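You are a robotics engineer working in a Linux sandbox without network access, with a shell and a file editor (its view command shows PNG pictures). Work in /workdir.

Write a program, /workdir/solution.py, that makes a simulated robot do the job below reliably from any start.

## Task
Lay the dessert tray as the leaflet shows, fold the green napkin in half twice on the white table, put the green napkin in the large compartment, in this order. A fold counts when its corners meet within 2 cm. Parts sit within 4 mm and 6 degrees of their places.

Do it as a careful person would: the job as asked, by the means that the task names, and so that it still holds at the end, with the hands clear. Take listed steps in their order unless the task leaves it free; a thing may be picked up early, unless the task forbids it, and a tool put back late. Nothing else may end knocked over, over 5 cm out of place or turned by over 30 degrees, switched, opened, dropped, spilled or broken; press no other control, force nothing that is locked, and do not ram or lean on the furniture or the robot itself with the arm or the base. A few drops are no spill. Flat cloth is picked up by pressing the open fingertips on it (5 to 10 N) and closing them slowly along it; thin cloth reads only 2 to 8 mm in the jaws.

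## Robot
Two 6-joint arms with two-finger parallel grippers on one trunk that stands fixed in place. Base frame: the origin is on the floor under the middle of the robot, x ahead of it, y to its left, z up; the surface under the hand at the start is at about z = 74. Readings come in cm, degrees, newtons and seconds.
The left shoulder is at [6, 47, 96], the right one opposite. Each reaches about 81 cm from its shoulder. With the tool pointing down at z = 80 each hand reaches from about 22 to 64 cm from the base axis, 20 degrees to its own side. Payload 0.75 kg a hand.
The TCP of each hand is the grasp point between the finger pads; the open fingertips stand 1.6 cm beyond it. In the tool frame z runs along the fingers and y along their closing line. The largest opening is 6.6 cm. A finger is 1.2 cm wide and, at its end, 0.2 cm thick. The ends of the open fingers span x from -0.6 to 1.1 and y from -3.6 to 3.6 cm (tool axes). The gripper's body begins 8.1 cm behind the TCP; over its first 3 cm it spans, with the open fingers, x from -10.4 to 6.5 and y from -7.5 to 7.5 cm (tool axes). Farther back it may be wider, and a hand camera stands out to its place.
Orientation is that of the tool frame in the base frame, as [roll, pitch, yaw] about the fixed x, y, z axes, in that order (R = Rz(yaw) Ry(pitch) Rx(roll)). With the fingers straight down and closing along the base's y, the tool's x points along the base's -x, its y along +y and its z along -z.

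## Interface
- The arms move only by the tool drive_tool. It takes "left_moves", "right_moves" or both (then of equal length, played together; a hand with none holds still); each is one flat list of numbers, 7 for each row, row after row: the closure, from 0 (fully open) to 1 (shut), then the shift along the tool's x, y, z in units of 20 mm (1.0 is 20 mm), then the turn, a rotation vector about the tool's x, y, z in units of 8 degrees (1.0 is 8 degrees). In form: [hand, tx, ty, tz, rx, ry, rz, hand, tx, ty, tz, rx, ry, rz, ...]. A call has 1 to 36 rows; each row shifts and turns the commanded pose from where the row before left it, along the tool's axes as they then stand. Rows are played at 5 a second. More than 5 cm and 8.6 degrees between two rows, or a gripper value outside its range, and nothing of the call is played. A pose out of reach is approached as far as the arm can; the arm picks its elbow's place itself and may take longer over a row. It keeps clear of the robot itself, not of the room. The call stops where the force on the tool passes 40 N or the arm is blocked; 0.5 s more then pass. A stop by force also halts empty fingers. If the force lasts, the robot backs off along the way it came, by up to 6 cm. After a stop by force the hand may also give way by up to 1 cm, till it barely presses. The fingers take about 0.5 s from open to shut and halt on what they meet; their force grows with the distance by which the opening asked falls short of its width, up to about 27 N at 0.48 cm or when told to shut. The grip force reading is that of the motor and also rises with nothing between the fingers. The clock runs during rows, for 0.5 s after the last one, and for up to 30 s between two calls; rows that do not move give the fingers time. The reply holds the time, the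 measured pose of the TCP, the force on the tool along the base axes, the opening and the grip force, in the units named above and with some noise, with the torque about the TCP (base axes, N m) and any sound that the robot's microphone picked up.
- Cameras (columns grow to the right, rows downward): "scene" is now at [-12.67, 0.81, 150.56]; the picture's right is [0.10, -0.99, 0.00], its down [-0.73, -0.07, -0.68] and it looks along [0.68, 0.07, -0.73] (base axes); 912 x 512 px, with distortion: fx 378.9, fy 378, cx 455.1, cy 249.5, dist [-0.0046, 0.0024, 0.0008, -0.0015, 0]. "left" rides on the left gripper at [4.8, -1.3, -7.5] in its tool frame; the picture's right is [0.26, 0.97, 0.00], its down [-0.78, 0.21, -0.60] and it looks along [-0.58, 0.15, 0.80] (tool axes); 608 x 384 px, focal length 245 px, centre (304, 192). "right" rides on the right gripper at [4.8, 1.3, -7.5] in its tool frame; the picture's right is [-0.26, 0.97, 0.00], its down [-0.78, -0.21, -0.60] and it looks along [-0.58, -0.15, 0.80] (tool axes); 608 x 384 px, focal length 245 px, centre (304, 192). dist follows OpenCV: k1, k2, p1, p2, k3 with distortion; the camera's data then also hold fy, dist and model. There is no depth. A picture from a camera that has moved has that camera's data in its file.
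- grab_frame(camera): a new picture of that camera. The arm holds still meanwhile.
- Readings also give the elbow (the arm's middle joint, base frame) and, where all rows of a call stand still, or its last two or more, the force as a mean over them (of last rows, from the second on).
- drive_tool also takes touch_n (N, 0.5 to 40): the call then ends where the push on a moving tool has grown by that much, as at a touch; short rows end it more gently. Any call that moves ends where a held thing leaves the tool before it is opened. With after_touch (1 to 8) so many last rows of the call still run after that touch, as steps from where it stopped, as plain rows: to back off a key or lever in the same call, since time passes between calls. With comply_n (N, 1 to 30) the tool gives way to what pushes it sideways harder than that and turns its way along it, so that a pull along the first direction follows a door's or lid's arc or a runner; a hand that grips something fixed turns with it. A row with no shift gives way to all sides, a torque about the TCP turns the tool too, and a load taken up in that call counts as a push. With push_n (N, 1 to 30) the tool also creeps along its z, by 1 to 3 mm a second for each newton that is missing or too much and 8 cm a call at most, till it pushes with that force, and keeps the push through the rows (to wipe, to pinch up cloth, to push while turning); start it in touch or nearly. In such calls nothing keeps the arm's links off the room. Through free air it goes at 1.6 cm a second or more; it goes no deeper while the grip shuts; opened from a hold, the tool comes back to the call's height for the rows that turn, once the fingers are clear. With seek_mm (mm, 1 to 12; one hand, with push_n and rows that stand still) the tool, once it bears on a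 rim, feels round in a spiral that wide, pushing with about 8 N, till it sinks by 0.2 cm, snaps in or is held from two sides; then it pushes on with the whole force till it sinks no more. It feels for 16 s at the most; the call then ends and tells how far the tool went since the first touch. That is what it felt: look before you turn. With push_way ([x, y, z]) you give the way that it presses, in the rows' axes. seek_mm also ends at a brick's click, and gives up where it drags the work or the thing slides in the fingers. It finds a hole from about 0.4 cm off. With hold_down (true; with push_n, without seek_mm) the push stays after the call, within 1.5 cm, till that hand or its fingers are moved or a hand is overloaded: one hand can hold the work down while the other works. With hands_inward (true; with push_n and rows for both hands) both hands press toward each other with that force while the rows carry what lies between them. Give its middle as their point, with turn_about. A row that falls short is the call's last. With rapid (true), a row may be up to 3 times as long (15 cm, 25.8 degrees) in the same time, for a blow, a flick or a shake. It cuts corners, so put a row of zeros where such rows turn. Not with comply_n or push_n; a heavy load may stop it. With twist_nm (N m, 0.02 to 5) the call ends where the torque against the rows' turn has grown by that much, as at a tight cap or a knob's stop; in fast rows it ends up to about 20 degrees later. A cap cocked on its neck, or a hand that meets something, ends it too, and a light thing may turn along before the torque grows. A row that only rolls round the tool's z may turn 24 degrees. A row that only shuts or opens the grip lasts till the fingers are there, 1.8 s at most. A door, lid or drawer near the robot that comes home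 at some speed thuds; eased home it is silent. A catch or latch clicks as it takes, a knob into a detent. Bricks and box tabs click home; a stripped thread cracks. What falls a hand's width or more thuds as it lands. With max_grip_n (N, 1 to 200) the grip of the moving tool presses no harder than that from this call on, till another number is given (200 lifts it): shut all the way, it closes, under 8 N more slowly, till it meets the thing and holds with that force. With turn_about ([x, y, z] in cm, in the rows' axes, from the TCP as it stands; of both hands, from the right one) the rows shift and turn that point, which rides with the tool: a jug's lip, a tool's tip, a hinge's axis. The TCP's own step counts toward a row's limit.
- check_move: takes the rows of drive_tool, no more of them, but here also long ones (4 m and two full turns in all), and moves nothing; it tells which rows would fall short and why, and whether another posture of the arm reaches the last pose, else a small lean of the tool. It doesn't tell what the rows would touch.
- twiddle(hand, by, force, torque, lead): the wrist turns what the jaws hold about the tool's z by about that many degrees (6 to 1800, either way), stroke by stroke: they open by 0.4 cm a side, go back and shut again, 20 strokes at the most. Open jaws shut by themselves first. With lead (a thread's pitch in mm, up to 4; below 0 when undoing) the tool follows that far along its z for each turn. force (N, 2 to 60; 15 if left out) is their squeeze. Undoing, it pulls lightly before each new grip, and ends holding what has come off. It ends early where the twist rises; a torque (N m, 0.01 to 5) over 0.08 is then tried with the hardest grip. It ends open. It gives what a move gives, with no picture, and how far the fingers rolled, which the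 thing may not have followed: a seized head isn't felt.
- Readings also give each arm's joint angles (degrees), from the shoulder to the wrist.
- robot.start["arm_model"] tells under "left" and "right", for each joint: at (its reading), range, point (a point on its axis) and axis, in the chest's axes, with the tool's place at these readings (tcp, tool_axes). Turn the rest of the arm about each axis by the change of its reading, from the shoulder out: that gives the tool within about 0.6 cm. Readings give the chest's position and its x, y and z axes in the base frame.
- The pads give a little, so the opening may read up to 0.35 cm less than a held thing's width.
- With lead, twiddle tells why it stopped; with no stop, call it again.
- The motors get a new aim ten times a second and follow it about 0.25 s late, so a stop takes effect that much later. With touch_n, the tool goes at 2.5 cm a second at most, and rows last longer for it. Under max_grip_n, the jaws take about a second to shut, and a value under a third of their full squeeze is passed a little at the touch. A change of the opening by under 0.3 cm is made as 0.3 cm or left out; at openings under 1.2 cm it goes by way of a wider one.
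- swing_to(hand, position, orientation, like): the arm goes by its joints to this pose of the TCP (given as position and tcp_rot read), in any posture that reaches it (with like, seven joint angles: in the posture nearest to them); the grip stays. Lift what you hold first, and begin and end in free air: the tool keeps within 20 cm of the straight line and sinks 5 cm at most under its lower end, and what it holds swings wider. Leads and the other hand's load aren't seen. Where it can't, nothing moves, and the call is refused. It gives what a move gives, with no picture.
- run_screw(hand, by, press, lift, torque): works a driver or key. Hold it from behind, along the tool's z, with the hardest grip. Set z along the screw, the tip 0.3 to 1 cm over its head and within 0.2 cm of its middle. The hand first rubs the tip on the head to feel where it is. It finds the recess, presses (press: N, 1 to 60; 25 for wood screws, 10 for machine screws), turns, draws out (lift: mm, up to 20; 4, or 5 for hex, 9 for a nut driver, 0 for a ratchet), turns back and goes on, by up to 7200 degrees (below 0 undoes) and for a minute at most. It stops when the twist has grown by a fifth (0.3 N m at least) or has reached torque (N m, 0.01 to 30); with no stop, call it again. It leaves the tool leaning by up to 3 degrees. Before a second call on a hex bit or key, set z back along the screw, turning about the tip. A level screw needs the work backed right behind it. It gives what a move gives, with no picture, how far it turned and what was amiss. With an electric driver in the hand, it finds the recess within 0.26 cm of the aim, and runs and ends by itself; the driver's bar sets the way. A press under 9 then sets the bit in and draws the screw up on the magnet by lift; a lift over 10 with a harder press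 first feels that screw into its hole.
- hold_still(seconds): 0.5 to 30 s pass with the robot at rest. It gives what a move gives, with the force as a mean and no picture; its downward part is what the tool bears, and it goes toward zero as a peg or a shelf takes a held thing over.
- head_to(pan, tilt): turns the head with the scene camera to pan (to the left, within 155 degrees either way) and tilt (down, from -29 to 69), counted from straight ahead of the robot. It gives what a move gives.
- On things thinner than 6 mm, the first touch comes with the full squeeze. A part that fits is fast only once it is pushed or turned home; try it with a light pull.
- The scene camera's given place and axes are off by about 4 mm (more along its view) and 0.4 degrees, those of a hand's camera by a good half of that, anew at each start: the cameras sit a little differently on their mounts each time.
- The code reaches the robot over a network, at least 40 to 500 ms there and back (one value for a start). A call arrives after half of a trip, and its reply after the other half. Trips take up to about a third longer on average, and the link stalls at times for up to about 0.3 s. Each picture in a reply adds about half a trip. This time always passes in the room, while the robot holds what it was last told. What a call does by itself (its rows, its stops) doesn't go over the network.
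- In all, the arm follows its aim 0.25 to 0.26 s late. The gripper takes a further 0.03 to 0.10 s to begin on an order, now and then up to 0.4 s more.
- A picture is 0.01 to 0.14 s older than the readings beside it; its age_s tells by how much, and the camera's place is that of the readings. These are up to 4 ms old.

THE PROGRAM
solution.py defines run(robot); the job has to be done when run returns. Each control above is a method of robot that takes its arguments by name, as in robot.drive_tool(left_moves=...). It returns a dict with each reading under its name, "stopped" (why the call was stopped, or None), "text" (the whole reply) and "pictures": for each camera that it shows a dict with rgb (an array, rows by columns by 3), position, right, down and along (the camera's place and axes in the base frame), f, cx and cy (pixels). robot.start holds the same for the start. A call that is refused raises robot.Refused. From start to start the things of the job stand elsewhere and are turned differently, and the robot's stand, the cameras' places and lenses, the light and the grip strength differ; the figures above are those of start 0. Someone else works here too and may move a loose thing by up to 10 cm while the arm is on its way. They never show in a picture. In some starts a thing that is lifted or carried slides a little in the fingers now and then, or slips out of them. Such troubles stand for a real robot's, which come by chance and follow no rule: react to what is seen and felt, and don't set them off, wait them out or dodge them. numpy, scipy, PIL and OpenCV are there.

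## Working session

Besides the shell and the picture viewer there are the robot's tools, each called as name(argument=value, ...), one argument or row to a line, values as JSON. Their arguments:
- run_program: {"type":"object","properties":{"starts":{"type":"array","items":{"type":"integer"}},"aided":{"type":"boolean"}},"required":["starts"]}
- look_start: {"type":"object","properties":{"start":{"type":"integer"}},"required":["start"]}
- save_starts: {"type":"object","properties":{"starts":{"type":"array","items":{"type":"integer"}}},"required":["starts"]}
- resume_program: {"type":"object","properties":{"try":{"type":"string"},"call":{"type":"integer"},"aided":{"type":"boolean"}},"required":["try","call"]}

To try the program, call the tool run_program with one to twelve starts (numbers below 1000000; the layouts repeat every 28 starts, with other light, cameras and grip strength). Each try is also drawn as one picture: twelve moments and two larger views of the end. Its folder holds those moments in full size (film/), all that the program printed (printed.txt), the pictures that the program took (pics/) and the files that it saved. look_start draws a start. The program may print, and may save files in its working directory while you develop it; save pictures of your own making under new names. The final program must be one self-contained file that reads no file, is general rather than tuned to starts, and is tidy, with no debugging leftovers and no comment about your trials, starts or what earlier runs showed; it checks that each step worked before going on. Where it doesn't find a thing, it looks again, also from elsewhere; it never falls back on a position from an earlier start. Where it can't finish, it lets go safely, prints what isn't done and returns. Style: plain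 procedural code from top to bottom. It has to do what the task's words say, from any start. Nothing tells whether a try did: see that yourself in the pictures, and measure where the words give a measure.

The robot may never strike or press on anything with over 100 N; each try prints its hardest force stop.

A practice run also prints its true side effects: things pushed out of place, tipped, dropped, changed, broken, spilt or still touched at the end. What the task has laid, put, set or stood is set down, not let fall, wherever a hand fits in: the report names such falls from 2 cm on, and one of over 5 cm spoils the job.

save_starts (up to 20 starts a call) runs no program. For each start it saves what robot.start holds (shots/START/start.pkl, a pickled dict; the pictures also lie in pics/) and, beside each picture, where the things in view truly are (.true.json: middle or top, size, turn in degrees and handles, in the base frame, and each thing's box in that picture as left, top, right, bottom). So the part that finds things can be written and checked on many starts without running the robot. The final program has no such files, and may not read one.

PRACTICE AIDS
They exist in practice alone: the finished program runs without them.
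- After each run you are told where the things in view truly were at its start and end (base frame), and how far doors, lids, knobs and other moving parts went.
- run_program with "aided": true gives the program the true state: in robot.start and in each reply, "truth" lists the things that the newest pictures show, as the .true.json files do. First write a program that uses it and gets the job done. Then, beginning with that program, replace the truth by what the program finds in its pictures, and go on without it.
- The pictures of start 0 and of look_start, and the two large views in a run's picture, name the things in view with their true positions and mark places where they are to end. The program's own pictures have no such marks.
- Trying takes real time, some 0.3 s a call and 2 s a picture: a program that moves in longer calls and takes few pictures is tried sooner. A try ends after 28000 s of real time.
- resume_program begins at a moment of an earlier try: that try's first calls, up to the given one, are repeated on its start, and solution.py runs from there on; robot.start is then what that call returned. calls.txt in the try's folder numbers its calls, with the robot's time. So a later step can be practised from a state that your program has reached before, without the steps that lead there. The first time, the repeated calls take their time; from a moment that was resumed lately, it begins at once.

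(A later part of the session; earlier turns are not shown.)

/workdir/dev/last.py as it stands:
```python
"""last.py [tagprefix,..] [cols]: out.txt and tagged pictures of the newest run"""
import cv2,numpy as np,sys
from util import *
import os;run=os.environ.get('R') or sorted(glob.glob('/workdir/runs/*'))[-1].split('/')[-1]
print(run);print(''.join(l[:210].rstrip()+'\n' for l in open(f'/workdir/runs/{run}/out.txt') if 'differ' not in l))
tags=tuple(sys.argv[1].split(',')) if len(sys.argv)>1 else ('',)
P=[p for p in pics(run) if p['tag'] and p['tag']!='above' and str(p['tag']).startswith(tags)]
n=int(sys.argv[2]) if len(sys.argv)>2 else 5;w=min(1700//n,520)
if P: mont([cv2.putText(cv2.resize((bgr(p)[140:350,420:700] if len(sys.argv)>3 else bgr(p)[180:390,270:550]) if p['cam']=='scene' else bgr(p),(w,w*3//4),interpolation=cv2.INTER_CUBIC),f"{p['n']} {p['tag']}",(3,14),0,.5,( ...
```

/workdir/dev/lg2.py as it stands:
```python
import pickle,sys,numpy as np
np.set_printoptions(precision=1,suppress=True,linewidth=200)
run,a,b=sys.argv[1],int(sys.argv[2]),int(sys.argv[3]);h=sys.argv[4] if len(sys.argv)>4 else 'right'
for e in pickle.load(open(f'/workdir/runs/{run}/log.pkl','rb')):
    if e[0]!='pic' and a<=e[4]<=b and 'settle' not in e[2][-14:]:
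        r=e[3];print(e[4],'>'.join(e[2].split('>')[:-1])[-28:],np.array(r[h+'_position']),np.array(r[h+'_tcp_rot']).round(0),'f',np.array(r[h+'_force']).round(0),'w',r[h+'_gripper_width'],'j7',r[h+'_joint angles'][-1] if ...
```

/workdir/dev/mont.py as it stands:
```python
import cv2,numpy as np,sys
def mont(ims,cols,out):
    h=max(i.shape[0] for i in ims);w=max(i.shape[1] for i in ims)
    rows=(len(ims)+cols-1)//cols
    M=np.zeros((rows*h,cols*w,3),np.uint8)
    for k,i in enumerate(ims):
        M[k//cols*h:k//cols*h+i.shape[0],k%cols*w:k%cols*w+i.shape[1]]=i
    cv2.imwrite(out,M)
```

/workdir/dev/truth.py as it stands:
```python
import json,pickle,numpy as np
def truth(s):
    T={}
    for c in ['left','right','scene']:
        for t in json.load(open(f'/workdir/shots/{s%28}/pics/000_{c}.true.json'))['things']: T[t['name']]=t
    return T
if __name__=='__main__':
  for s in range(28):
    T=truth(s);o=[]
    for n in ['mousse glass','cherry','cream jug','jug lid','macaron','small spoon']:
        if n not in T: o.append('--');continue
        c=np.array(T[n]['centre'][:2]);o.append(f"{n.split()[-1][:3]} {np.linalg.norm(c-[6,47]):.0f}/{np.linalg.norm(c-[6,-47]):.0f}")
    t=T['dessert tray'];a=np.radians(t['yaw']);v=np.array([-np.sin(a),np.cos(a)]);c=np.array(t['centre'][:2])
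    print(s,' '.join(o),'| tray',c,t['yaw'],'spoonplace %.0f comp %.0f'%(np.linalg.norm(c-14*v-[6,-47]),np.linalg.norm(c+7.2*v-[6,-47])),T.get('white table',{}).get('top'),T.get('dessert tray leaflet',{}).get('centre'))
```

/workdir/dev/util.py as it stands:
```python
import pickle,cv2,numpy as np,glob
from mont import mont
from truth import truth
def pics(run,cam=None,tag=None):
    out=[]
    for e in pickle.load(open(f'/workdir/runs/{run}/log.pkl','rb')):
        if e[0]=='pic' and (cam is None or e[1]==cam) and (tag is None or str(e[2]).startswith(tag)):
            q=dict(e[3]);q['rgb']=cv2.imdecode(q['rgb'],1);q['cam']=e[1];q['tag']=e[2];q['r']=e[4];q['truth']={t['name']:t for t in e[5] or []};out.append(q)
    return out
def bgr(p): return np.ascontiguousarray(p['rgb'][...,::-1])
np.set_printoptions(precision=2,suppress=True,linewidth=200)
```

resume_program(
  try="012_start4",
  call=464,
  aided=true,
)

```text
start 4: the program ran to its end; ended at 866 s after 120 calls; force stops 0; side effects: none; picture: runs/053_start4/film.png
truly, at the start (base frame, cm): dessert tray middle [52.4, -30.1, 75.0], turned 178.0 degrees; mousse glass middle [46.7, 3.4, 77.2], turned 30.0 degrees; cherry middle [56.5, 7.9, 75.0], turned -48.0 degrees; cream jug middle [63.8, -3.2, 76.5], turned -75.0 degrees; jug lid middle [65.8, 10.7, 75.3], turned -36.0 degrees; macaron middle [37.2, 9.6, 75.0], turned 84.0 degrees; small spoon middle [38.9, -1.7, 74.5], turned -95.0 degrees; green napkin middle [58.4, 29.5, 76.5], its own corners [[62.8, 28.7, 74.0], [59.6, 20.1, 74.7], [55.7, 26.5, 78.6], [56.0, 42.4, 74.1]], 18% lying open; white table top [62.5, 10.0, 74.0], turned -90.0 degrees; large compartment top [52.1, -37.4, 74.5], turned 178.0 degrees
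truly, at the end (base frame, cm): dessert tray middle [54.9, -29.6, 75.0], turned -179.0 degrees; mousse glass middle [61.6, -21.0, 77.8], turned 1.0 degrees; cherry middle [61.1, -21.0, 81.1], turned -16.0 degrees; cream jug middle [54.2, -21.1, 77.1], turned -179.0 degrees; jug lid middle [54.2, -21.1, 80.1], turned -4.0 degrees; macaron middle [47.3, -21.1, 75.6], turned -3.0 degrees; small spoon middle [54.6, -14.5, 75.1], turned -179.0 degrees; green napkin middle [58.4, 29.5, 76.5], its own corners [[62.8, 28.7, 74.0], [59.6, 20.1, 74.7], [55.7, 26.5, 78.6], [56.0, 42.4, 74.1]], 18% lying open; white table top [62.5, 10.0, 74.0], turned -90.0 degrees; large compartment top [55.0, -36.9, 74.5], turned -179.0 degrees; dessert tray leaflet middle [80.5, 8.0, 87.3], turned -88.0 degrees
```

```bash
cd /workdir/dev && cut -c1-200 ../runs/053_start4/out.txt; R=052_start0 python last.py sta,sq,gat,tow,sto 5 | tail -60
```

```text
from log 465 633.2 633.2
1 ## parts t 633.2 ass 1,-0 rry 1,-0 jug 1,0 y-1 lid 1,0 ron 1,1 oon 1,1 y-1
1 TRAY [ 52.92 -29.64 178.61] goal [ 55.17 -29.64 178.61]
1 stroke 0.5 [10.9   2.62  2.5 ]
4 matches 34 24 [ 0.17  0.19 -0.07]
17 TRAY [  54.76  -29.57 -179.58] goal [ 55.17 -29.64 178.61]
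17 TRAY [  54.76  -29.57 -179.58] goal [ 47.8  -36.59 -92.  ]
17 stroke 1.61 [  0.05 -18.1    2.67]
20 matches 42 41 [ 0.01 -0.11  0.01]
  SHORT 31 main>slide_tray>set_jaws>drive right hand : row 1 (row 1: the arm can't take that pose from this posture; short by 0.0 cm and 3.0 degrees)
34 TRAY [  47.29  -41.49 -107.61] goal [ 47.8  -36.59 -92.  ]
34 stroke 1.21 [-10.9    3.38   2.5 ]
37 matches 15 9 [-0.05  0.07  0.  ]
49 TRAY [ 47.39 -37.12 -96.27] goal [ 47.8  -36.59 -92.  ]
50 ## parts t 727.9 ass 1,0 rry 7,-0 jug -1,0 y0 lid 0,0 ron -0,1 oon 0,-0 y0
50 TRAY [ 47.39 -37.12 -96.27] goal [ 55.17 -29.64 178.61]
50 stroke 1.98 [  0.05 -18.1    2.67]
53 matches 38 42 [ 0.05  0.16 -0.01]
66 TRAY [  58.72  -29.53 -170.07] goal [ 55.17 -29.64 178.61]
66 stroke 0.89 [10.9   3.38  2.5 ]
69 matches 15 0 [-0.17  0.01  0.  ]
84 TRAY [  55.3   -29.1  -178.25] goal [ 55.17 -29.64 178.61]
84 TRAY [  55.3   -29.1  -178.25] goal [ 52.92 -29.64 178.61]
85 ## parts t 792.8 ass 2,0 rry 7,0 jug 1,0 y0 lid 1,0 ron 1,-1 oon 0,-1 y0
88 matches 38 13 [ 0.   -0.14  0.  ]
88 locate mousse glass [-0.02 -0.2  -0.01] 0.7
90 matches 42 9 [-0.12 -0.2  -0.04]
90 sits mousse glass [-0.1  -0.06  0.03] tilt 3.1 yaw 149.99 fit 0.43 2
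90 mousse glass True
93 matches 39 9 [-0.04 -0.14  0.01]
93 locate cherry [-0.56 -0.19 -0.  ] 0.67
95 matches 44 10 [-0.12 -0.18 -0.05]
95 sits cherry [-0.5  -0.07  0.03] tilt 0.6 yaw -150.0 fit 0.59 2
98 matches 43 8 [-0.16 -0.15 -0.02]
98 locate cherry [-0.06  0.02  0.01] 0.77
100 matches 41 9 [ 0.08 -0.18  0.  ]
100 sits cherry [-0.52 -0.07  0.02] tilt 1.83 yaw -150.0 fit 0.76 2
100 cherry False
103 matches 52 41 [ 0.01 -0.01  0.02]
103 locate cream jug [0.21 0.27 0.01] 0.38
105 matches 97 77 [-0.07 -0.05  0.01]
105 sits cream jug [0.12 0.06 0.22] tilt 2.04 yaw 5.46 fit 0.46 2
105 cream jug True
108 matches 47 36 [ 0.08 -0.1   0.02]
108 locate jug lid [ 0.06  0.18 -0.01] 0.77
110 matches 96 78 [-0.08 -0.03  0.02]
110 sits jug lid [-0.07  0.02  0.13] tilt 1.93 yaw -150.01 fit 0.76 2
110 jug lid True
113 matches 67 51 [-0.01  0.06  0.01]
113 locate macaron [0.02 0.25 0.  ] 0.96
115 matches 87 64 [-0.03  0.1  -0.02]
115 sits macaron [-0.02  0.2   0.  ] tilt 1.88 yaw 90.01 fit 0.97 2
115 macaron True
118 matches 78 65 [-0.02  0.01  0.02]
118 locate small spoon [ 0.23  0.31 -0.  ] 0.6
120 matches 98 62 [-0.02 -0.04 -0.  ]
120 sits small spoon [0.06 0.18 0.28] tilt 1.02 yaw -0.54 fit 0.55 2
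120 small spoon True
120 ## parts t 865.8 ass 2,0 rry 7,0 jug 1,0 y0 lid 1,0 ron 1,-1 oon 0,-1 y0
real 527
15 FOLD [36.85  9.49] 29.13 88.86 55.26 -5.75 [True, True]
18 shade -1.14 1 left 11 0.98
18 shade -1.14 1 right 12 0.98
18 shade -1.14 -1 left 14 0.97
18 shade -1.14 -1 right 12 0.97
18 shade 88.86 1 left 80 0.96
18 shade 88.86 -1 left 9 0.85
18 shade 88.86 -1 right 70 0.78
18 BORDER [-0.6 -0.6] [-1. -1.]
25 press left lean -8 f 9.1 [ 0.19  0.21 -0.07]
25 press right lean 8 f 6.5 [ 0.38 -0.22 -0.22]
28 EVEN left [ 6.75 -5.5 ] excess -0.0 w 0.18
30 EVEN right [ 6.23 -6.  ] excess 0.58 w 0.21
36 ## strip t 370.5 open 0.49 R [0.6 0.2 0.1] L [0.1 0.1 0.4] [0 1 3 2]
37 STRIP [14.75 14.25 13.5 ] [7.8 7.8 7.6 7.4 8.  8.  7.8 7.6 7.9 7.7 8.  7.3 7.3 7.4 7.2]
37 True
41 GOAL [50.14 -4.37] [[50.0, -4.7], [50.6, -4.6], [49.7, 28.6], [49.6, 28.5]]
44 SWUNG [-0.5 -0.6] miss [0.13 0.46] seen [49.81 -4.07] [[49.9, -4.6], [50.3, -4.8], [50.5, -4.7], [50.4, -3.9]]
48 ## square t 399.2 open 0.27 gap 1.21 K [50.2 -4.5 74.4] [[-0.4, -0.1, -0.3], [0.0, -0.2, -0.2], [0.2, -0.2, -0.2], [0.0, 0.6, 0.6]] real 415
52 SQUARE [41.52  3.35] [16.52 16.9 ] 1.97 0.94
52 TRAY [ 49.9 -26.4 -95. ] goal [ 49.9 -26.4 -95. ]
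57 press right lean -20 f 6.7 [-0.43  0.27 -0.19]
60 GATHER 4.6 w 0.21 left lying 0.57
65 SQUARE [41.29  3.78] [16.77 16.72] 11.31 0.91
65 TRAY [ 49.9 -26.4 -95. ] goal [ 49.9 -26.4 -95. ]
69 press right lean -10 f 6.2 [-0.11  0.09 -0.22]
72 GATHER 4.2 w 0.27 left lying 0.36
77 SQUARE [40.87  3.65] [17.52 16.61] 14.04 0.89
77 TRAY [ 49.9 -26.4 -95. ] goal [ 49.9 -26.4 -95. ]
81 press right lean -10 f 5.4 [-0.25  0.02 -0.19]
84 GATHER 5.0 w 0.27 left lying 0.35
89 SQUARE [41.16  3.8 ] [17.73 16.64] 17.65 0.89
89 TRAY [ 49.9 -26.4 -95. ] goal [ 49.9 -26.4 -95. ]
93 press right lean -10 f 5.6 [-0.26  0.18 -0.22]
96 GATHER 3.9 w 0.18 left lying 0.5
Traceback (most recent call last):
  File "/workdir/dev/devrun.py", line 35, in go
    try: g[main](L)
         ~~~~~~~^^^
  File "y1.py", line 11, in main
    note(fold_once(*spread_out()));fold_again();note(stow())
                                                     ~~~~^^
  File "p6_fold.py", line 263, in stow
    if gather(cloth, bite):
       ~~~~~~^^^^^^^^^^^^^
  File "p6_fold.py", line 223, in gather
    sweep_jaws("right", OPENING, -OPENING / 2 * inward, 4)
    ~~~~~~~~~~^^^^^^^^^^^^^^^^^^^^^^^^^^^^^^^^^^^^^^^^^^^^
  File "p6_fold.py", line 66, in sweep_jaws
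    drive({hand: rows + [[closure, 0, 0, 0, 0, 0, 0]] * 3})
    ~~~~~^^^^^^^^^^^^^^^^^^^^^^^^^^^^^^^^^^^^^^^^^^^^^^^^^^
  File "p1_arm.py", line 154, in drive
    S["reply"] = S["robot"].drive_tool(**moves, **options)
                 ~~~~~~~~~~~~~~~~~~~~~^^^^^^^^^^^^^^^^^^^^
  File "/workdir/dev/devrun.py", line 10, in call
    if time.time()-s.t0>s.limit: raise TimeoutError('dev time limit')
                                 ^^^^^^^^^^^^^^^^^^^^^^^^^^^^^^^^^^^^
TimeoutError: dev time limit
real 843
```

View /workdir/dev/a.png

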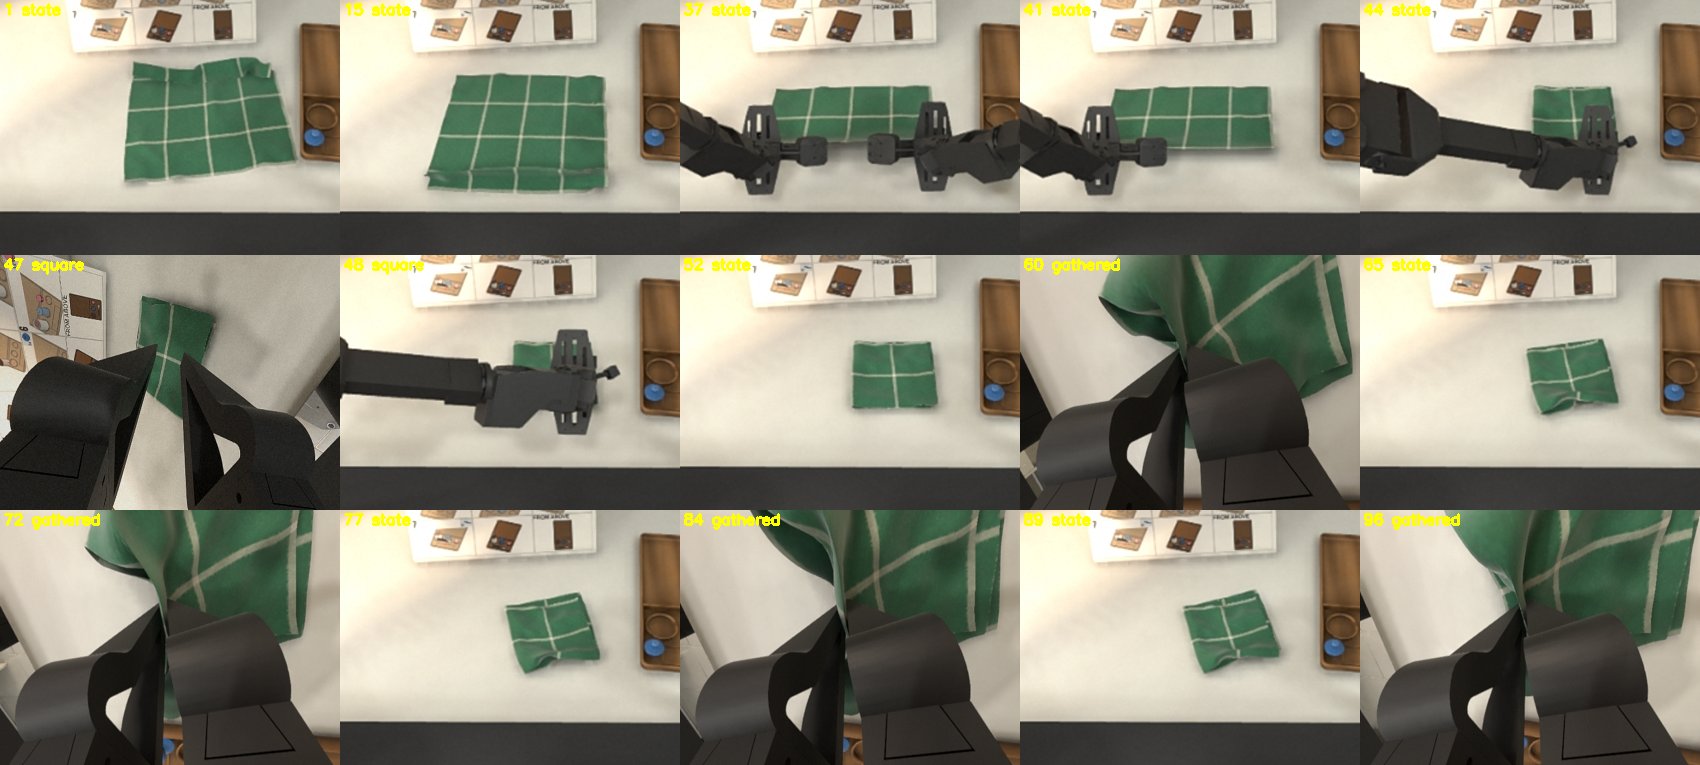

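```bash
cd /workdir/dev && for f in x11 x12 x13 x14 x15 x16; do echo "=== $f"; grep -v "^ *$" $f.py | cut -c1-230 | head -34; done | head -130; python - <<'EOF'
from util import *
P=[p for r in('051_start0','052_start0') for p in pics(r) if p['tag']=='gathered']
P+=[p for p in pics('052_start0') if p['tag']=='above' and p['n']>52][:1]
mont([cv2.resize(bgr(p),(560,354)) for p in P],3,'a.png')
EOF
```

```text
=== x11
def corner_gaps(tag):
    L.tag='s'+tag;C=corners();L.tag='';G=fingertips('left')
    note(tag,'K',C[:,:2].round(1).tolist(),'inner-outer',(C[2]-C[3])[:2].round(1),(C[1]-C[0])[:2].round(1),'top',L.truth[NAPKIN]['top_z'],'G',G,width('left'))
def main(robot):
    restore(robot)
    G=fingertips('left');C=(G+fingertips('right'))[:2]/2-[2.2,0];P0=tcp('left')
    set_jaws(['right'],2.0,2);p,R=tcp('right');move({'right':[(p-5*R[:,2]-[1,0,0],R),(p-6*R[:,2]+[0,-22,12],R)]},step=2.5)
    def go(stops,step=1.5): move({'left':[swing_pose(C,a,b,r,0,t) for a,b,r,t in stops]},step=step)
    go([(45,45,15,25),(42,90,15,0),(32,120,15,0)]);corner_gaps('a')
    go([(22,135,15,0)]);corner_gaps('b')
    go([(12,145,15,0)]);corner_gaps('c')
    go([(4,155,15,15)]);corner_gaps('d')
    go([(0,168,15,30),(0,180,15,35)]);corner_gaps('high')
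    go([(-2,160,15,20),(-3,140,15,20),(-2,160,15,30),(0,180,15,35)]);corner_gaps('lifted')
    go([(-4,180,15,35)]);corner_gaps('over')
    go([(0,180,15,35)]);corner_gaps('back')
    go([(0,180,17,35)]);corner_gaps('pull')
    go([(0,180,13,35)]);corner_gaps('push')
    go([(0,180,15,35)]);corner_gaps('back')
    go([(4,173,15,30),(10,175,15,15),(20,175,15,0)]);corner_gaps('rev')
    go([(10,180,15,15),(4,180,15,30),(0,180,15,35)]);corner_gaps('low')
    go([(4,173,15,30),(10,170,15,15),(20,168,15,0),(30,165,15,0),(45,160,15,0)]);corner_gaps('rev')
    go([(50,130,15,0),(50,90,15,0),(50,45,15,25)]);move({'left':[P0]},step=1.5);corner_gaps('undone')
=== x12
def gather(hand,pin,inward,depth=0.3,opening=6.6,n=8):
    w=rot_z(inward)[:,0]
    c,(p,R)=min((hand_pose(hand,at(pin,TABLE)-opening/2*w,inward+s,True,OPENING) for s in(90,-90)),key=lambda o:o[0])
    S['closure'][hand]=1-opening/OPENING
    travel({hand:within_reach(hand,p+5*UP,R)},alone=False)
    move({hand:[(p+0.8*UP,R)]},step=1.5,rest=1);f0=S['reply'][hand+'_force'][2]
    move({hand:[(p-depth*UP,R)]},step=0.5,rest=1);f1=S['reply'][hand+'_force'][2]
    drive({hand:[np.r_[c,opening/2/n*w@R/2,0,0,0] for c in np.linspace(S['closure'][hand],1,n+1)[1:]]+[[1,0,0,0,0,0,0]]});S['closure'][hand]=1
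    yaw=heading(-R[:,0])
    note('GATHER',c,int(yaw),'lean',int(np.degrees(np.arcsin(-R[2,0]))),'f',f1-f0,'tips',fingertips(hand)-at(pin,TABLE),'w',width(hand))
    return yaw
def kk(tag,cam='scene'):
    L.tag='s'+tag;C=corners(cam);L.tag='';note(tag,'K',C.mean(0).round(1),(C-C.mean(0))[:,:2].round(1).tolist(),'gap',max(norm(a-b) for a in C for b in C),'open',L.truth[NAPKIN]['lies_open'],width('right'))
def do_swing():
    G=fingertips('left');C=(G+fingertips('right'))[:2]/2-[2.2,0]
    set_jaws(['right'],2.0,2);p,R=tcp('right');move({'right':[(p-5*R[:,2]-[1,0,0],R),(p-6*R[:,2]+[0,-22,12],R)]},step=2.5)
    move({'left':[swing_pose(C,a,b,r,0,t) for a,b,r,t in [(45,45,15,25),(42,90,15,0),(32,120,15,0),(22,135,15,0),(12,147,15,0),(4,160,15,15),(0,172,15.2,30),(-0.5,180,15.3,35)]]},step=1.5)
    set_jaws(['left'],2.0,2);p,R=tcp('left');move({'left':[(p-5*R[:,2]-[1,0,0],R),(p-6*R[:,2]+[0,0,8],R)]},step=1.5)
    gaps('swung');return C
def main(robot):
    restore(robot);do_swing()
    ring=outline(cloth_map(look('scene')));C=ring[(ring@[1,-1]).argmin()];note('C',C);o=rot_z(-45)[:2,0]
    pin=C+4.5*o;yaw=gather('right',pin,-45);kk('g');kk('g','right')
    guide([{'right':(at(pin+a*o,TABLE+z),yaw)} for a,z in((0,2),(1.5,7),(5,12))],1.5,1);kk('half')
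    guide([{'right':(at(pin+a*o,TABLE+z),yaw)} for a,z in((11,17),(18,22))],1.5,4);kk('hang');kk('hang','right')
    guide([{'right':(at(pin+a*o,TABLE+z),yaw)} for a,z in((24,21),(21,18.5),(15,17),(8,13))],1.5);kk('down1')
    guide([{'right':(at(pin+a*o,TABLE+z),yaw)} for a,z in((3,7),(0,1.2))],1.5);kk('down2')
    set_jaws(['right'],4,3);p,R=tcp('right');move({'right':[(p+6*UP,R)]},step=1.2);park('right');kk('end')
=== x13
def tow(hand,yaw0,h0,stops,L_=13):
    guide([{hand:(at(np.array(A)+(L_-max(0,z-2)*0.55)*rot_z(h)[:2,0],TABLE+z),yaw0+h-h0)} for A,h,z in stops],1.2,1)
def main(robot):
    restore(robot);do_swing()
    m,s,a=rect(cloth_map(look('scene')));note(m,s,a)
    pin=m-[s[0]/2-4,0];yaw=gather('right',pin,0,depth=0.5)
    A=pin+[13,0];goal=from_tray(COMPARTMENT)[:2];note('goal',goal)
    S['relief']=S['relief']*0+TABLE
    tow('right',yaw,180,[(A-[0,k/3],180+15*k,1.0) for k in range(0,7)]+[(A-[0,2.3],290,1),(A+[2,-4],290,1),(A+[3,-5],280,5),(A+[3,-5],280,9)]);kk('up')
    tow('right',yaw,180,[(A+[4.5,-12],280,9)]);kk('rim');kk('rim','right')
    tow('right',yaw,180,[(A+[6,-18],275,9)]);kk('in')
    tow('right',yaw,180,[(goal+[0,8.5],268,6),(goal+[0,7.5],268,3)]);kk('there')
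    set_jaws(['right'],4,3);p,R=tcp('right');move({'right':[(p+6*UP,R)]},step=1.2);park('right');kk('end')
=== x14
def tow(hand,yaw0,h0,stops,L_=13):
    guide([{hand:(at(np.array(A)+(L_-max(0,z-2)*0.55)*rot_z(h)[:2,0],TABLE+z),yaw0+h-h0)} for A,h,z in stops],1.2,1)
def gather(hand,edge,inward,side,bite=4,depth=0.5,opening=6.6,n=10):
    w=rot_z(inward)[:,0];pin=at(edge,TABLE)+bite*w
    c,(p,R)=hand_pose(hand,pin-opening/2*w,inward+side,True,OPENING)
    S['closure'][hand]=1-opening/OPENING
    travel({hand:within_reach(hand,p+5*UP,R)})
    move({hand:[(p+0.8*UP,R)]},step=1.5,rest=1);f0=S['reply'][hand+'_force'][2]
    move({hand:[(p-depth*UP,R)]},step=0.5,rest=1);f1=S['reply'][hand+'_force'][2]
    drive({hand:[np.r_[c,opening/2/n*w@R/2,0,0,0] for c in np.linspace(S['closure'][hand],1,n+1)[1:]]+[[1,0,0,0,0,0,0]]});S['closure'][hand]=1
    note('GATHER',c,'lean',int(np.degrees(np.arcsin(-R[2,0]))),'f',f1-f0,'tips',fingertips(hand)-pin,'w',width(hand),read_joints(hand)[5])
    return inward+side
def drop(hand,h):
    set_jaws([hand],3,2);p,R=tcp(hand);d=rot_z(h)[:,0];move({hand:[(p+2.5*d+UP,R),(p+3*d+6*UP,R)]},step=1.2);park(hand)
def main0(robot):
    restore(robot);do_swing()
    m,s,a=rect(cloth_map(look('scene')));note(m,s,a)
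    e=m+[0,s[1]/2];yaw=gather('left',e,-90,-90);kk('g','left')
    A=e-[0,17];S['relief']=S['relief']*0+TABLE
    tow('left',yaw,90,[(A,90,1),(A,75,1),(A+[4,15],75,1)]+[(A+[4,15],h,1) for h in range(90,286,15)]);kk('u','left');drop('left',285);kk('turned')
    m,s,a=rect(cloth_map(look('scene')));note(m,s,a);h=270+a
    e=m+s[1]/2*rot_z(h)[:2,0];yaw=gather('right',e,h-180,-90);A=e-17*rot_z(h)[:2,0];goal=from_tray(COMPARTMENT)[:2]
    d=heading(goal+[0,18]-A)%360
    tow('right',yaw,h,[(A,h,1),(A,d,1),(A,d,5),(A,d,9)]);kk('up');kk('up','right')
    tow('right',yaw,h,[(goal+[0,18],275,9)]);kk('in')
    tow('right',yaw,h,[(goal+[0,8.5],268,6),(goal+[0,7.5],268,3)]);kk('there')
    set_jaws(['right'],4,3);p,R=tcp('right');move({'right':[(p+6*UP,R)]},step=1.2);park('right');kk('end')
def main4(robot):
    log=pickle.load(open('/workdir/runs/012_start4/log.pkl','rb'));S.update(pickle.loads([e for e in log if e[0]=='pic'][-1][3]['S']));S.update(robot=robot,reply=robot.start)
    def state(tag):
        L.tag='s'+tag;look('scene');T=L.truth;t=T[TRAY]
        note(tag,t['centre'],t['yaw'],'want',S['tray'],[((np.array(T[n]['centre'])-t['centre'])[:2]@rot_z(t['yaw'])[:2,:2]).round(1).tolist() for n in PARTS],[wrap(T[n]['yaw']-t['yaw']) for n in(JUG,SPOON)],width('right'),S['reply
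    state('a');local=np.array([10.9,3.0,0.9+TIP])
    side=max((90,-90),key=lambda s:min(ease('right',from_tray(local),tool_axes(S['tray'][2]+s+d)) for d in(0,-90)))
=== x15
def gather(hand,edge,inward,side=-90,depth=0.8,n=12):
    w=rot_z(inward)[:,0]
    for bite in(4.6,5.3,4.2,5.0,5.6):
        park(hand);m,s,a=rect(cloth_map(look('scene')));edge=m-[s[0]/2,0];pin=at(edge,TABLE)+bite*w;note(m,s,a)
        c,(p,R)=hand_pose(hand,pin-OPENING/2*w,inward+side,True,OPENING)
        S['closure'][hand]=0.0
        travel({hand:within_reach(hand,p+3*UP,R)},over=TABLE+12)
        move({hand:[(p+0.8*UP,R)]},step=1.5);f0=S['reply'][hand+'_force'][2]
        move({hand:[(p-depth*UP,R)]},step=0.5,rest=1);f1=S['reply'][hand+'_force'][2]
        drive({hand:[np.r_[c,OPENING/2/n*w@R/2,0,0,0] for c in np.linspace(0,1,n+1)[1:]]+[[1,0,0,0,0,0,0]]*3});S['closure'][hand]=1
        note('GATHER',bite,'lean',int(np.degrees(np.arcsin(-R[2,0]))),'f',f1-f0,'tips',fingertips(hand)-pin,'w',width(hand),S['reply'][hand+'_grip_force'])
        if 0.35<width(hand)<0.8: return inward+side
        move({hand:[(tcp(hand)[0]+1.3*UP-0.5*w,R)]},step=1);drive({hand:[np.r_[c,-OPENING/2/4*w@R/2,0,0,0] for c in(0.75,0.5,0.25,0)]});S['closure'][hand]=0.0
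    raise Unfinished('gather')
def main(robot):
    restore(robot);do_swing()
    m,s,a=rect(cloth_map(look('scene')));note(m,s,a)
    yaw=gather('right',m-[s[0]/2,0],0);pin=fingertips('right')[:2]
    def go(stops,rest=1):
        P=[]
        for dx,z,roll in stops:
            R=rot_y(-roll)@tool_axes(yaw,-25);P.append((at(pin+[dx,0],TABLE+z)-R@TIPS,R))
        move({'right':P},1.2,rest)
    R=tool_axes(-90,50);travel({'left':(np.array([42,30,90.]),R)},alone=False);set_jaws(['left'],6.6)
    go([(0,1,0),(0.5,5,0),(2.5,9,10)]);kk('9','left')
    go([(5,12,30)]);kk('12','left')
    go([(7,15,40),(7,20,40)],3);kk('20','left');kk('20','right')
```

View /workdir/dev/a.png

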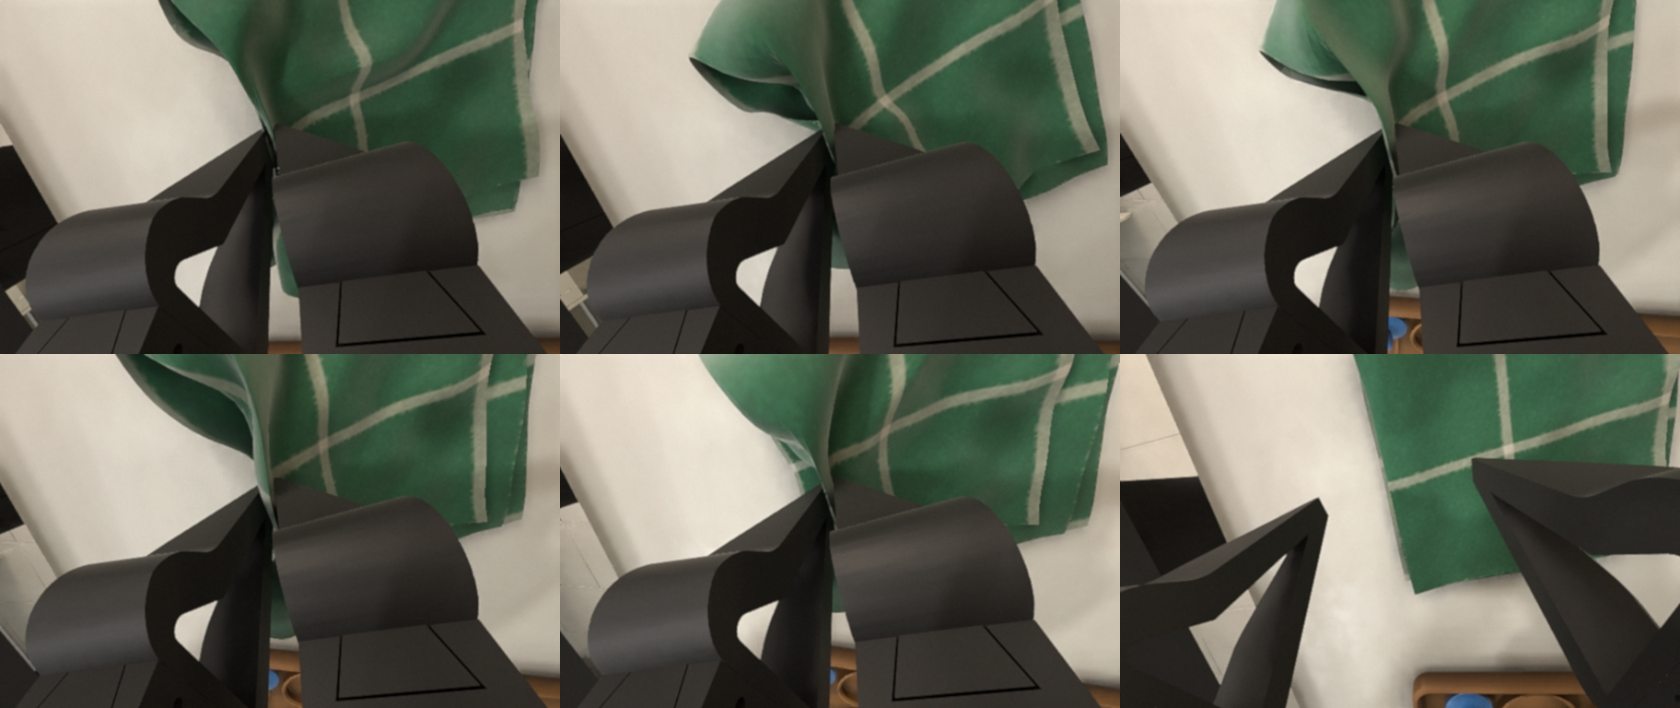

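```bash
cd /workdir/dev && grep -h "GATHER\| G " ../runs/03[4-9]*/out.txt ../runs/04[0-5]*/out.txt | cut -c1-130; python - <<'EOF'
from util import *
ims=[]
for r in('035','036','037','038','039','040','043','044','045'):
    for p in pics(r+'_start0'):
        if p['cam']!='scene' and p['n']>10 and len([i for i in ims if i[0]==r])<3:
            ims.append((r,cv2.putText(cv2.resize(bgr(p),(425,268)),f"{r} {p['n']} {p['tag']} {p['cam']} w{p['r']['right_gripper_width']}",(3,14),0,.5,(0,0,255),2)))
mont([i[1] for i in ims],4,'a.png')
EOF
```

```text
16 GATHER 2.13 -135 lean -29 f -0.2 tips [-0.45 -0.39  7.82] w 0.0
15 GATHER 2.14 -135 lean -29 f 2.0 tips [-0.47  1.11  0.07] w 0.27
15 GATHER 1.32 45 lean 20 f 3.2 tips [ 0.77 -0.25  0.08] w 0.21
15 GATHER 1.03 -90 lean -20 f 3.9 tips [-0.38  0.13  0.01] w 0.66
15 GATHER 1.05 -90 lean -20 f 2.9 tips [-0.13  0.2   0.03] w 0.63
15 GATHER 1.06 -90 lean -20 f 2.9 tips [-0.19  0.45  0.04] w 0.21
15 GATHER 4 0.7 8 f 6.5 z -0.33 tips [-0.18  0.51  0.02] w 0.24
24 GATHER 4 0.7 8 f 8.9 z -0.35 tips [ 0.06  0.39 -0.02] w 0.33
33 GATHER 3 0.7 20 f 7.1 z -0.33 tips [-0.43  0.53  0.1 ] w 0.24
42 GATHER 3 0.7 20 f 6.9 z -0.35 tips [-0.67  0.67  0.04] w 0.27
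51 GATHER 5 0.9 4 f 5.0 z -0.16 tips [-0.13  0.6   0.02] w 0.27
61 GATHER 3 0.7 35 f 4.7 z -0.36 tips [-1.31  0.7   0.08] w 0.18
70 GATHER 4 0.7 35 f 4.9 z -0.33 tips [-1.21  0.62 -0.01] w 0.21
15 GATHER 0.4 lean -10 f 5.7 tips [0.71 0.35 0.11] w 0.24 121.37
28 GATHER 1.47 lean 20 f 3.1 tips [ 0.56 -0.11 -0.01] w 0.18 45.95
24 G 4.5 1.0 0 [[4.23, 3.3, 2.16, 1.32, 0.78], [7.0, 5.0, 6.0, -3.0, -1.0], [-0.21, -0.25, -0.31, -0.44, -0.19], [-0.04, -0.04, -0
42 G 3.5 1.0 0 [[4.14, 3.27, 2.28, 1.14, 1.08], [4.0, 4.0, 4.0, -3.0, -3.0], [-0.12, -0.1, -0.03, -0.14, 0.32], [-0.02, -0.03, -0.
60 G 5.5 1.0 0 [[4.17, 3.03, 2.01, 1.32, 0.42], [4.0, 4.0, 6.0, -3.0, -1.0], [0.05, -0.12, -0.1, 0.1, 0.18], [-0.01, -0.03, -0.01,
15 GATHER 4.6 lean -20 f 6.5 tips [-0.29  0.79  0.01] w 1.11 27.1
20 GATHER 5.3 lean -20 f 3.7 tips [0.01 0.86 0.27] w 0.24 26.9
25 GATHER 4.2 lean -20 f 4.1 tips [-0.08  0.59 -0.09] w 0.27 5.3
30 GATHER 5.0 lean -20 f 3.5 tips [-0.27  0.69 -0.09] w 0.0 21.0
35 GATHER 5.6 lean -20 f 3.3 tips [ 0.03  0.58 -0.07] w 0.0 18.0
16 GATHER 4.6 lean -20 f 5.2 tips [-0.39  0.64  0.01] w 1.08 24.9
24 GATHER 5.3 lean -20 f 4.9 tips [-0.26  0.9   0.37] w 0.33 26.8
32 GATHER 4.2 lean -20 f 5.0 tips [-0.33  0.66  0.01] w 0.48 4.7
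```

View /workdir/dev/a.png

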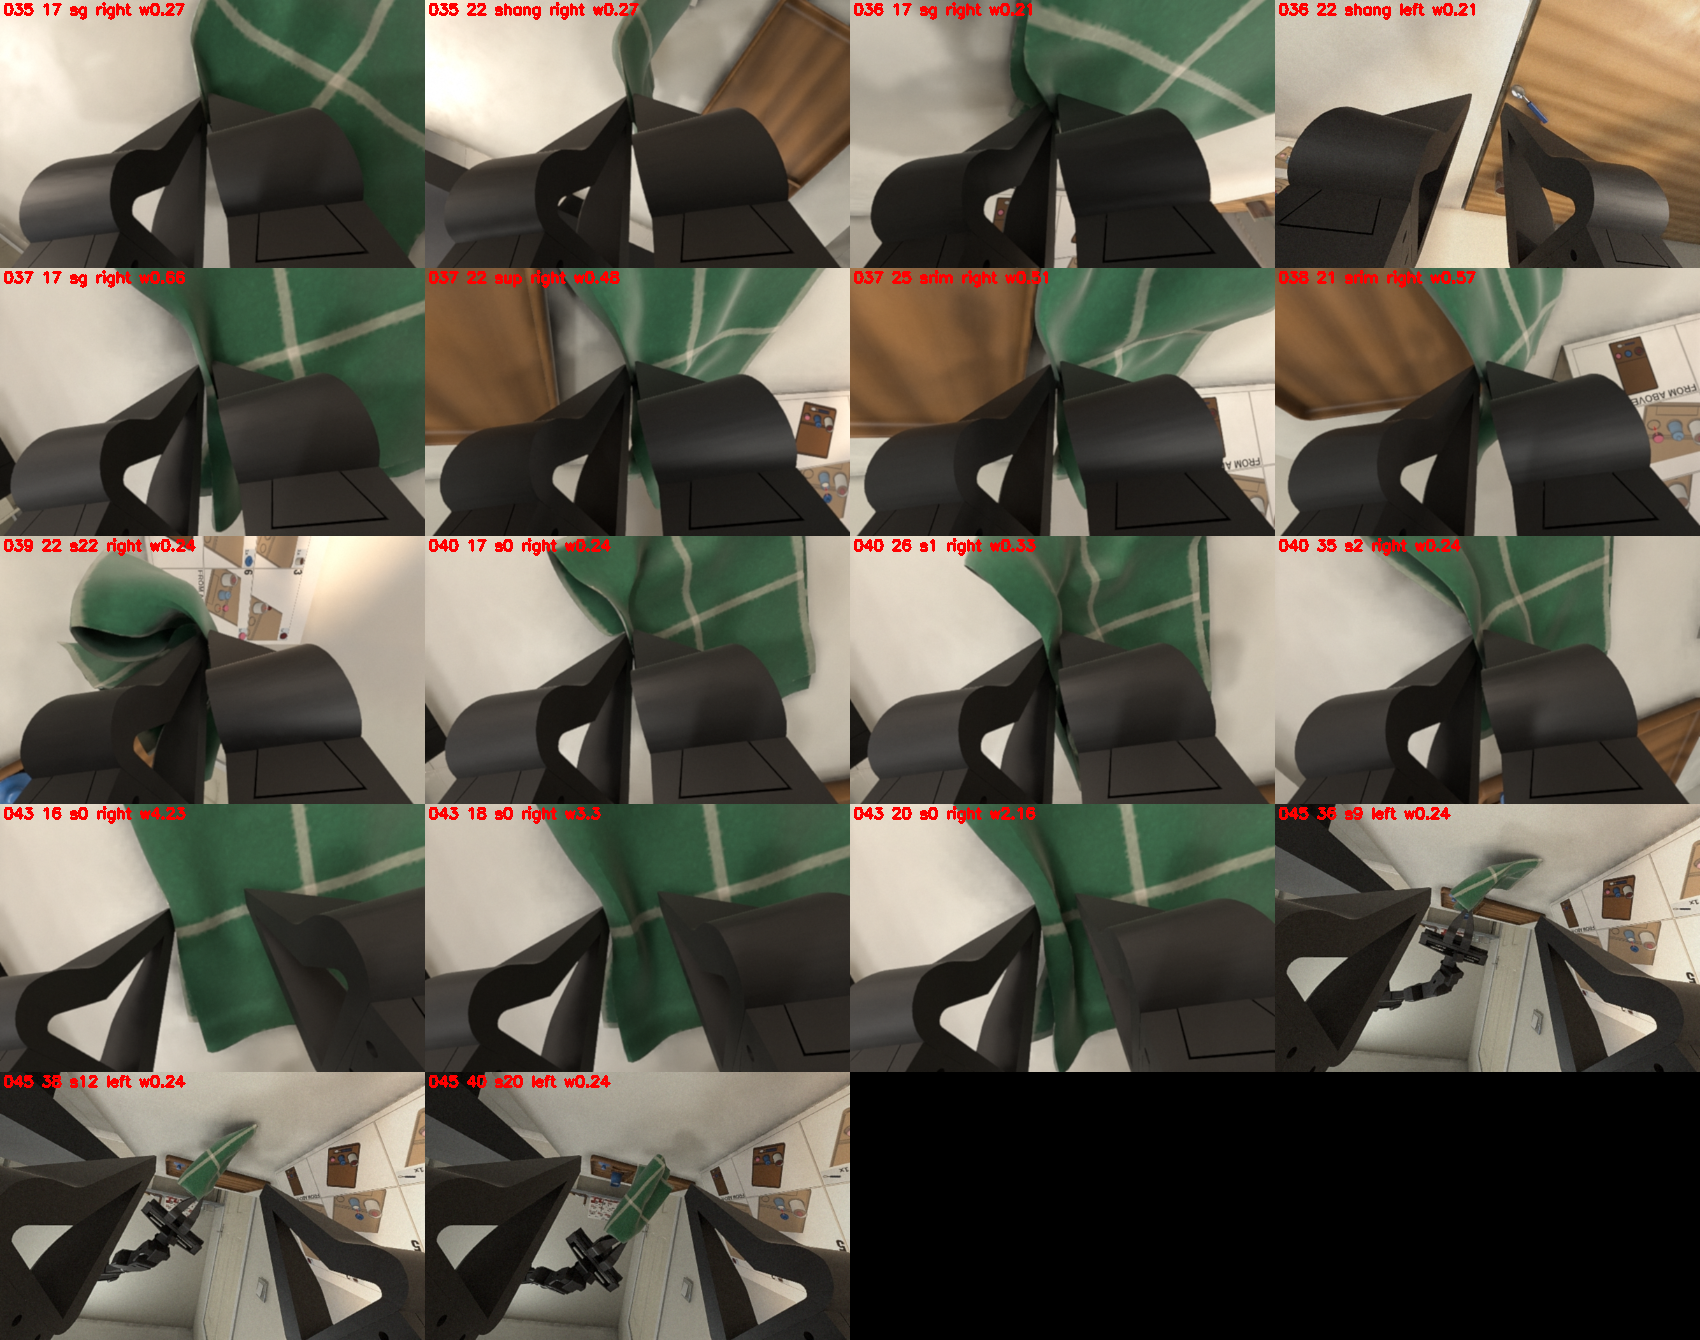

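```bash
cd /workdir/dev && grep -n "" ../runs/052_start0/calls.txt | sed -n '1,2p;136,146p' | cut -c1-120; python lg2.py 052_start0 52 60 right | cut -c1-220; python lg2.py 051_start0 52 57 right | cut -c1-220; sed -n '/^def travel/,/^def napkin_mask/p' p4_lay.py
```

```text
1:1 4.6 s drive_tool
2:2 6.1 s head_to
136:136 399.6 s grab_frame
137:137 400.3 s grab_frame
138:138 408.7 s drive_tool
139:139 410.8 s drive_tool
140:140 411.2 s grab_frame
141:141 413.3 s grab_frame
142:142 420.4 s drive_tool
143:143 420.8 s grab_frame
144:144 423.2 s drive_tool
145:145 424.9 s drive_tool
146:146 426.2 s drive_tool
53 travel>move>follow [34.6  2.  80.8] [177. -19.  94.] f [4. 4. 4.] w 6.6 j7 135.2 
55 press_on>move>follow [34.9  2.3 76.3] [178. -19.  93.] f [ -8. -11.   5.] w 6.6 j7 133.5 
56 press_on>move>follow [35.1  2.5 75.5] [177. -20.  94.] f [ -7. -10.   9.] w 6.6 j7 131.5 
57 stow>gather>press_on [35.3  2.7 75.5] [177. -21.  94.] f [ -9. -13.  12.] w 6.57 j7 131.3 
58 stow>gather>sweep_jaws [38.2  3.1 75.5] [177. -21.  94.] f [-12. -13.   9.] w 0.51 j7 129.4 
59 gather>move>follow [39.   1.7 78.8] [178. -18.  92.] f [-1. -1. -8.] w 0.21 j7 132.8 
53 press_on>move>follow [34.9  3.1 76.4] [178. -20.  91.] f [2. 2. 4.] w 6.6 j7 136.9 
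54 press_on>move>follow [35.   3.3 75.5] [177. -20.  92.] f [ -9. -10.   9.] w 6.57 j7 135.8 
55 stow>gather>sweep_jaws [38.1  3.6 75.5] [178. -21.  92.] f [-13. -15.   8.] w 0.27 j7 133.6 
56 gather>move>follow [38.9  2.6 79.3] [178. -19.  91.] f [-1. -1. -9.] w 0.27 j7 135.8 
def travel(goals, over=TABLE + 12, alone=True):
    """Take empty hands to their poses above all that stands on the table; the other hand makes way."""
    park(*[hand for hand in SIDE if alone and hand not in goals])
    routes = {}
    for hand, (p, R) in goals.items():
        p0, R0 = tcp(hand)
        height = over if norm(p - p0) > 2 or norm(turn_of(R0.T @ R)) > 10 else 0
        routes[hand] = [within_reach(hand, at(q, max(q[2], height)), Q) if height else (q, Q)
                        for q, Q in [(p0, R0)] + way(hand, p, R)] + [(p, R)]
    for _ in range(3):
        if not move(routes, step=3.5, rest=1) or all(norm(tcp(hand)[0] - goals[hand][0]) < 1.5 for hand in goals):
            return
        routes = {hand: way(hand, *routes[hand][-2]) + routes[hand][-1:] for hand in routes}
    raise Unfinished("an arm is blocked")


# ---------------------------------------------------------------- looking round

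def napkin_mask(pic):
```

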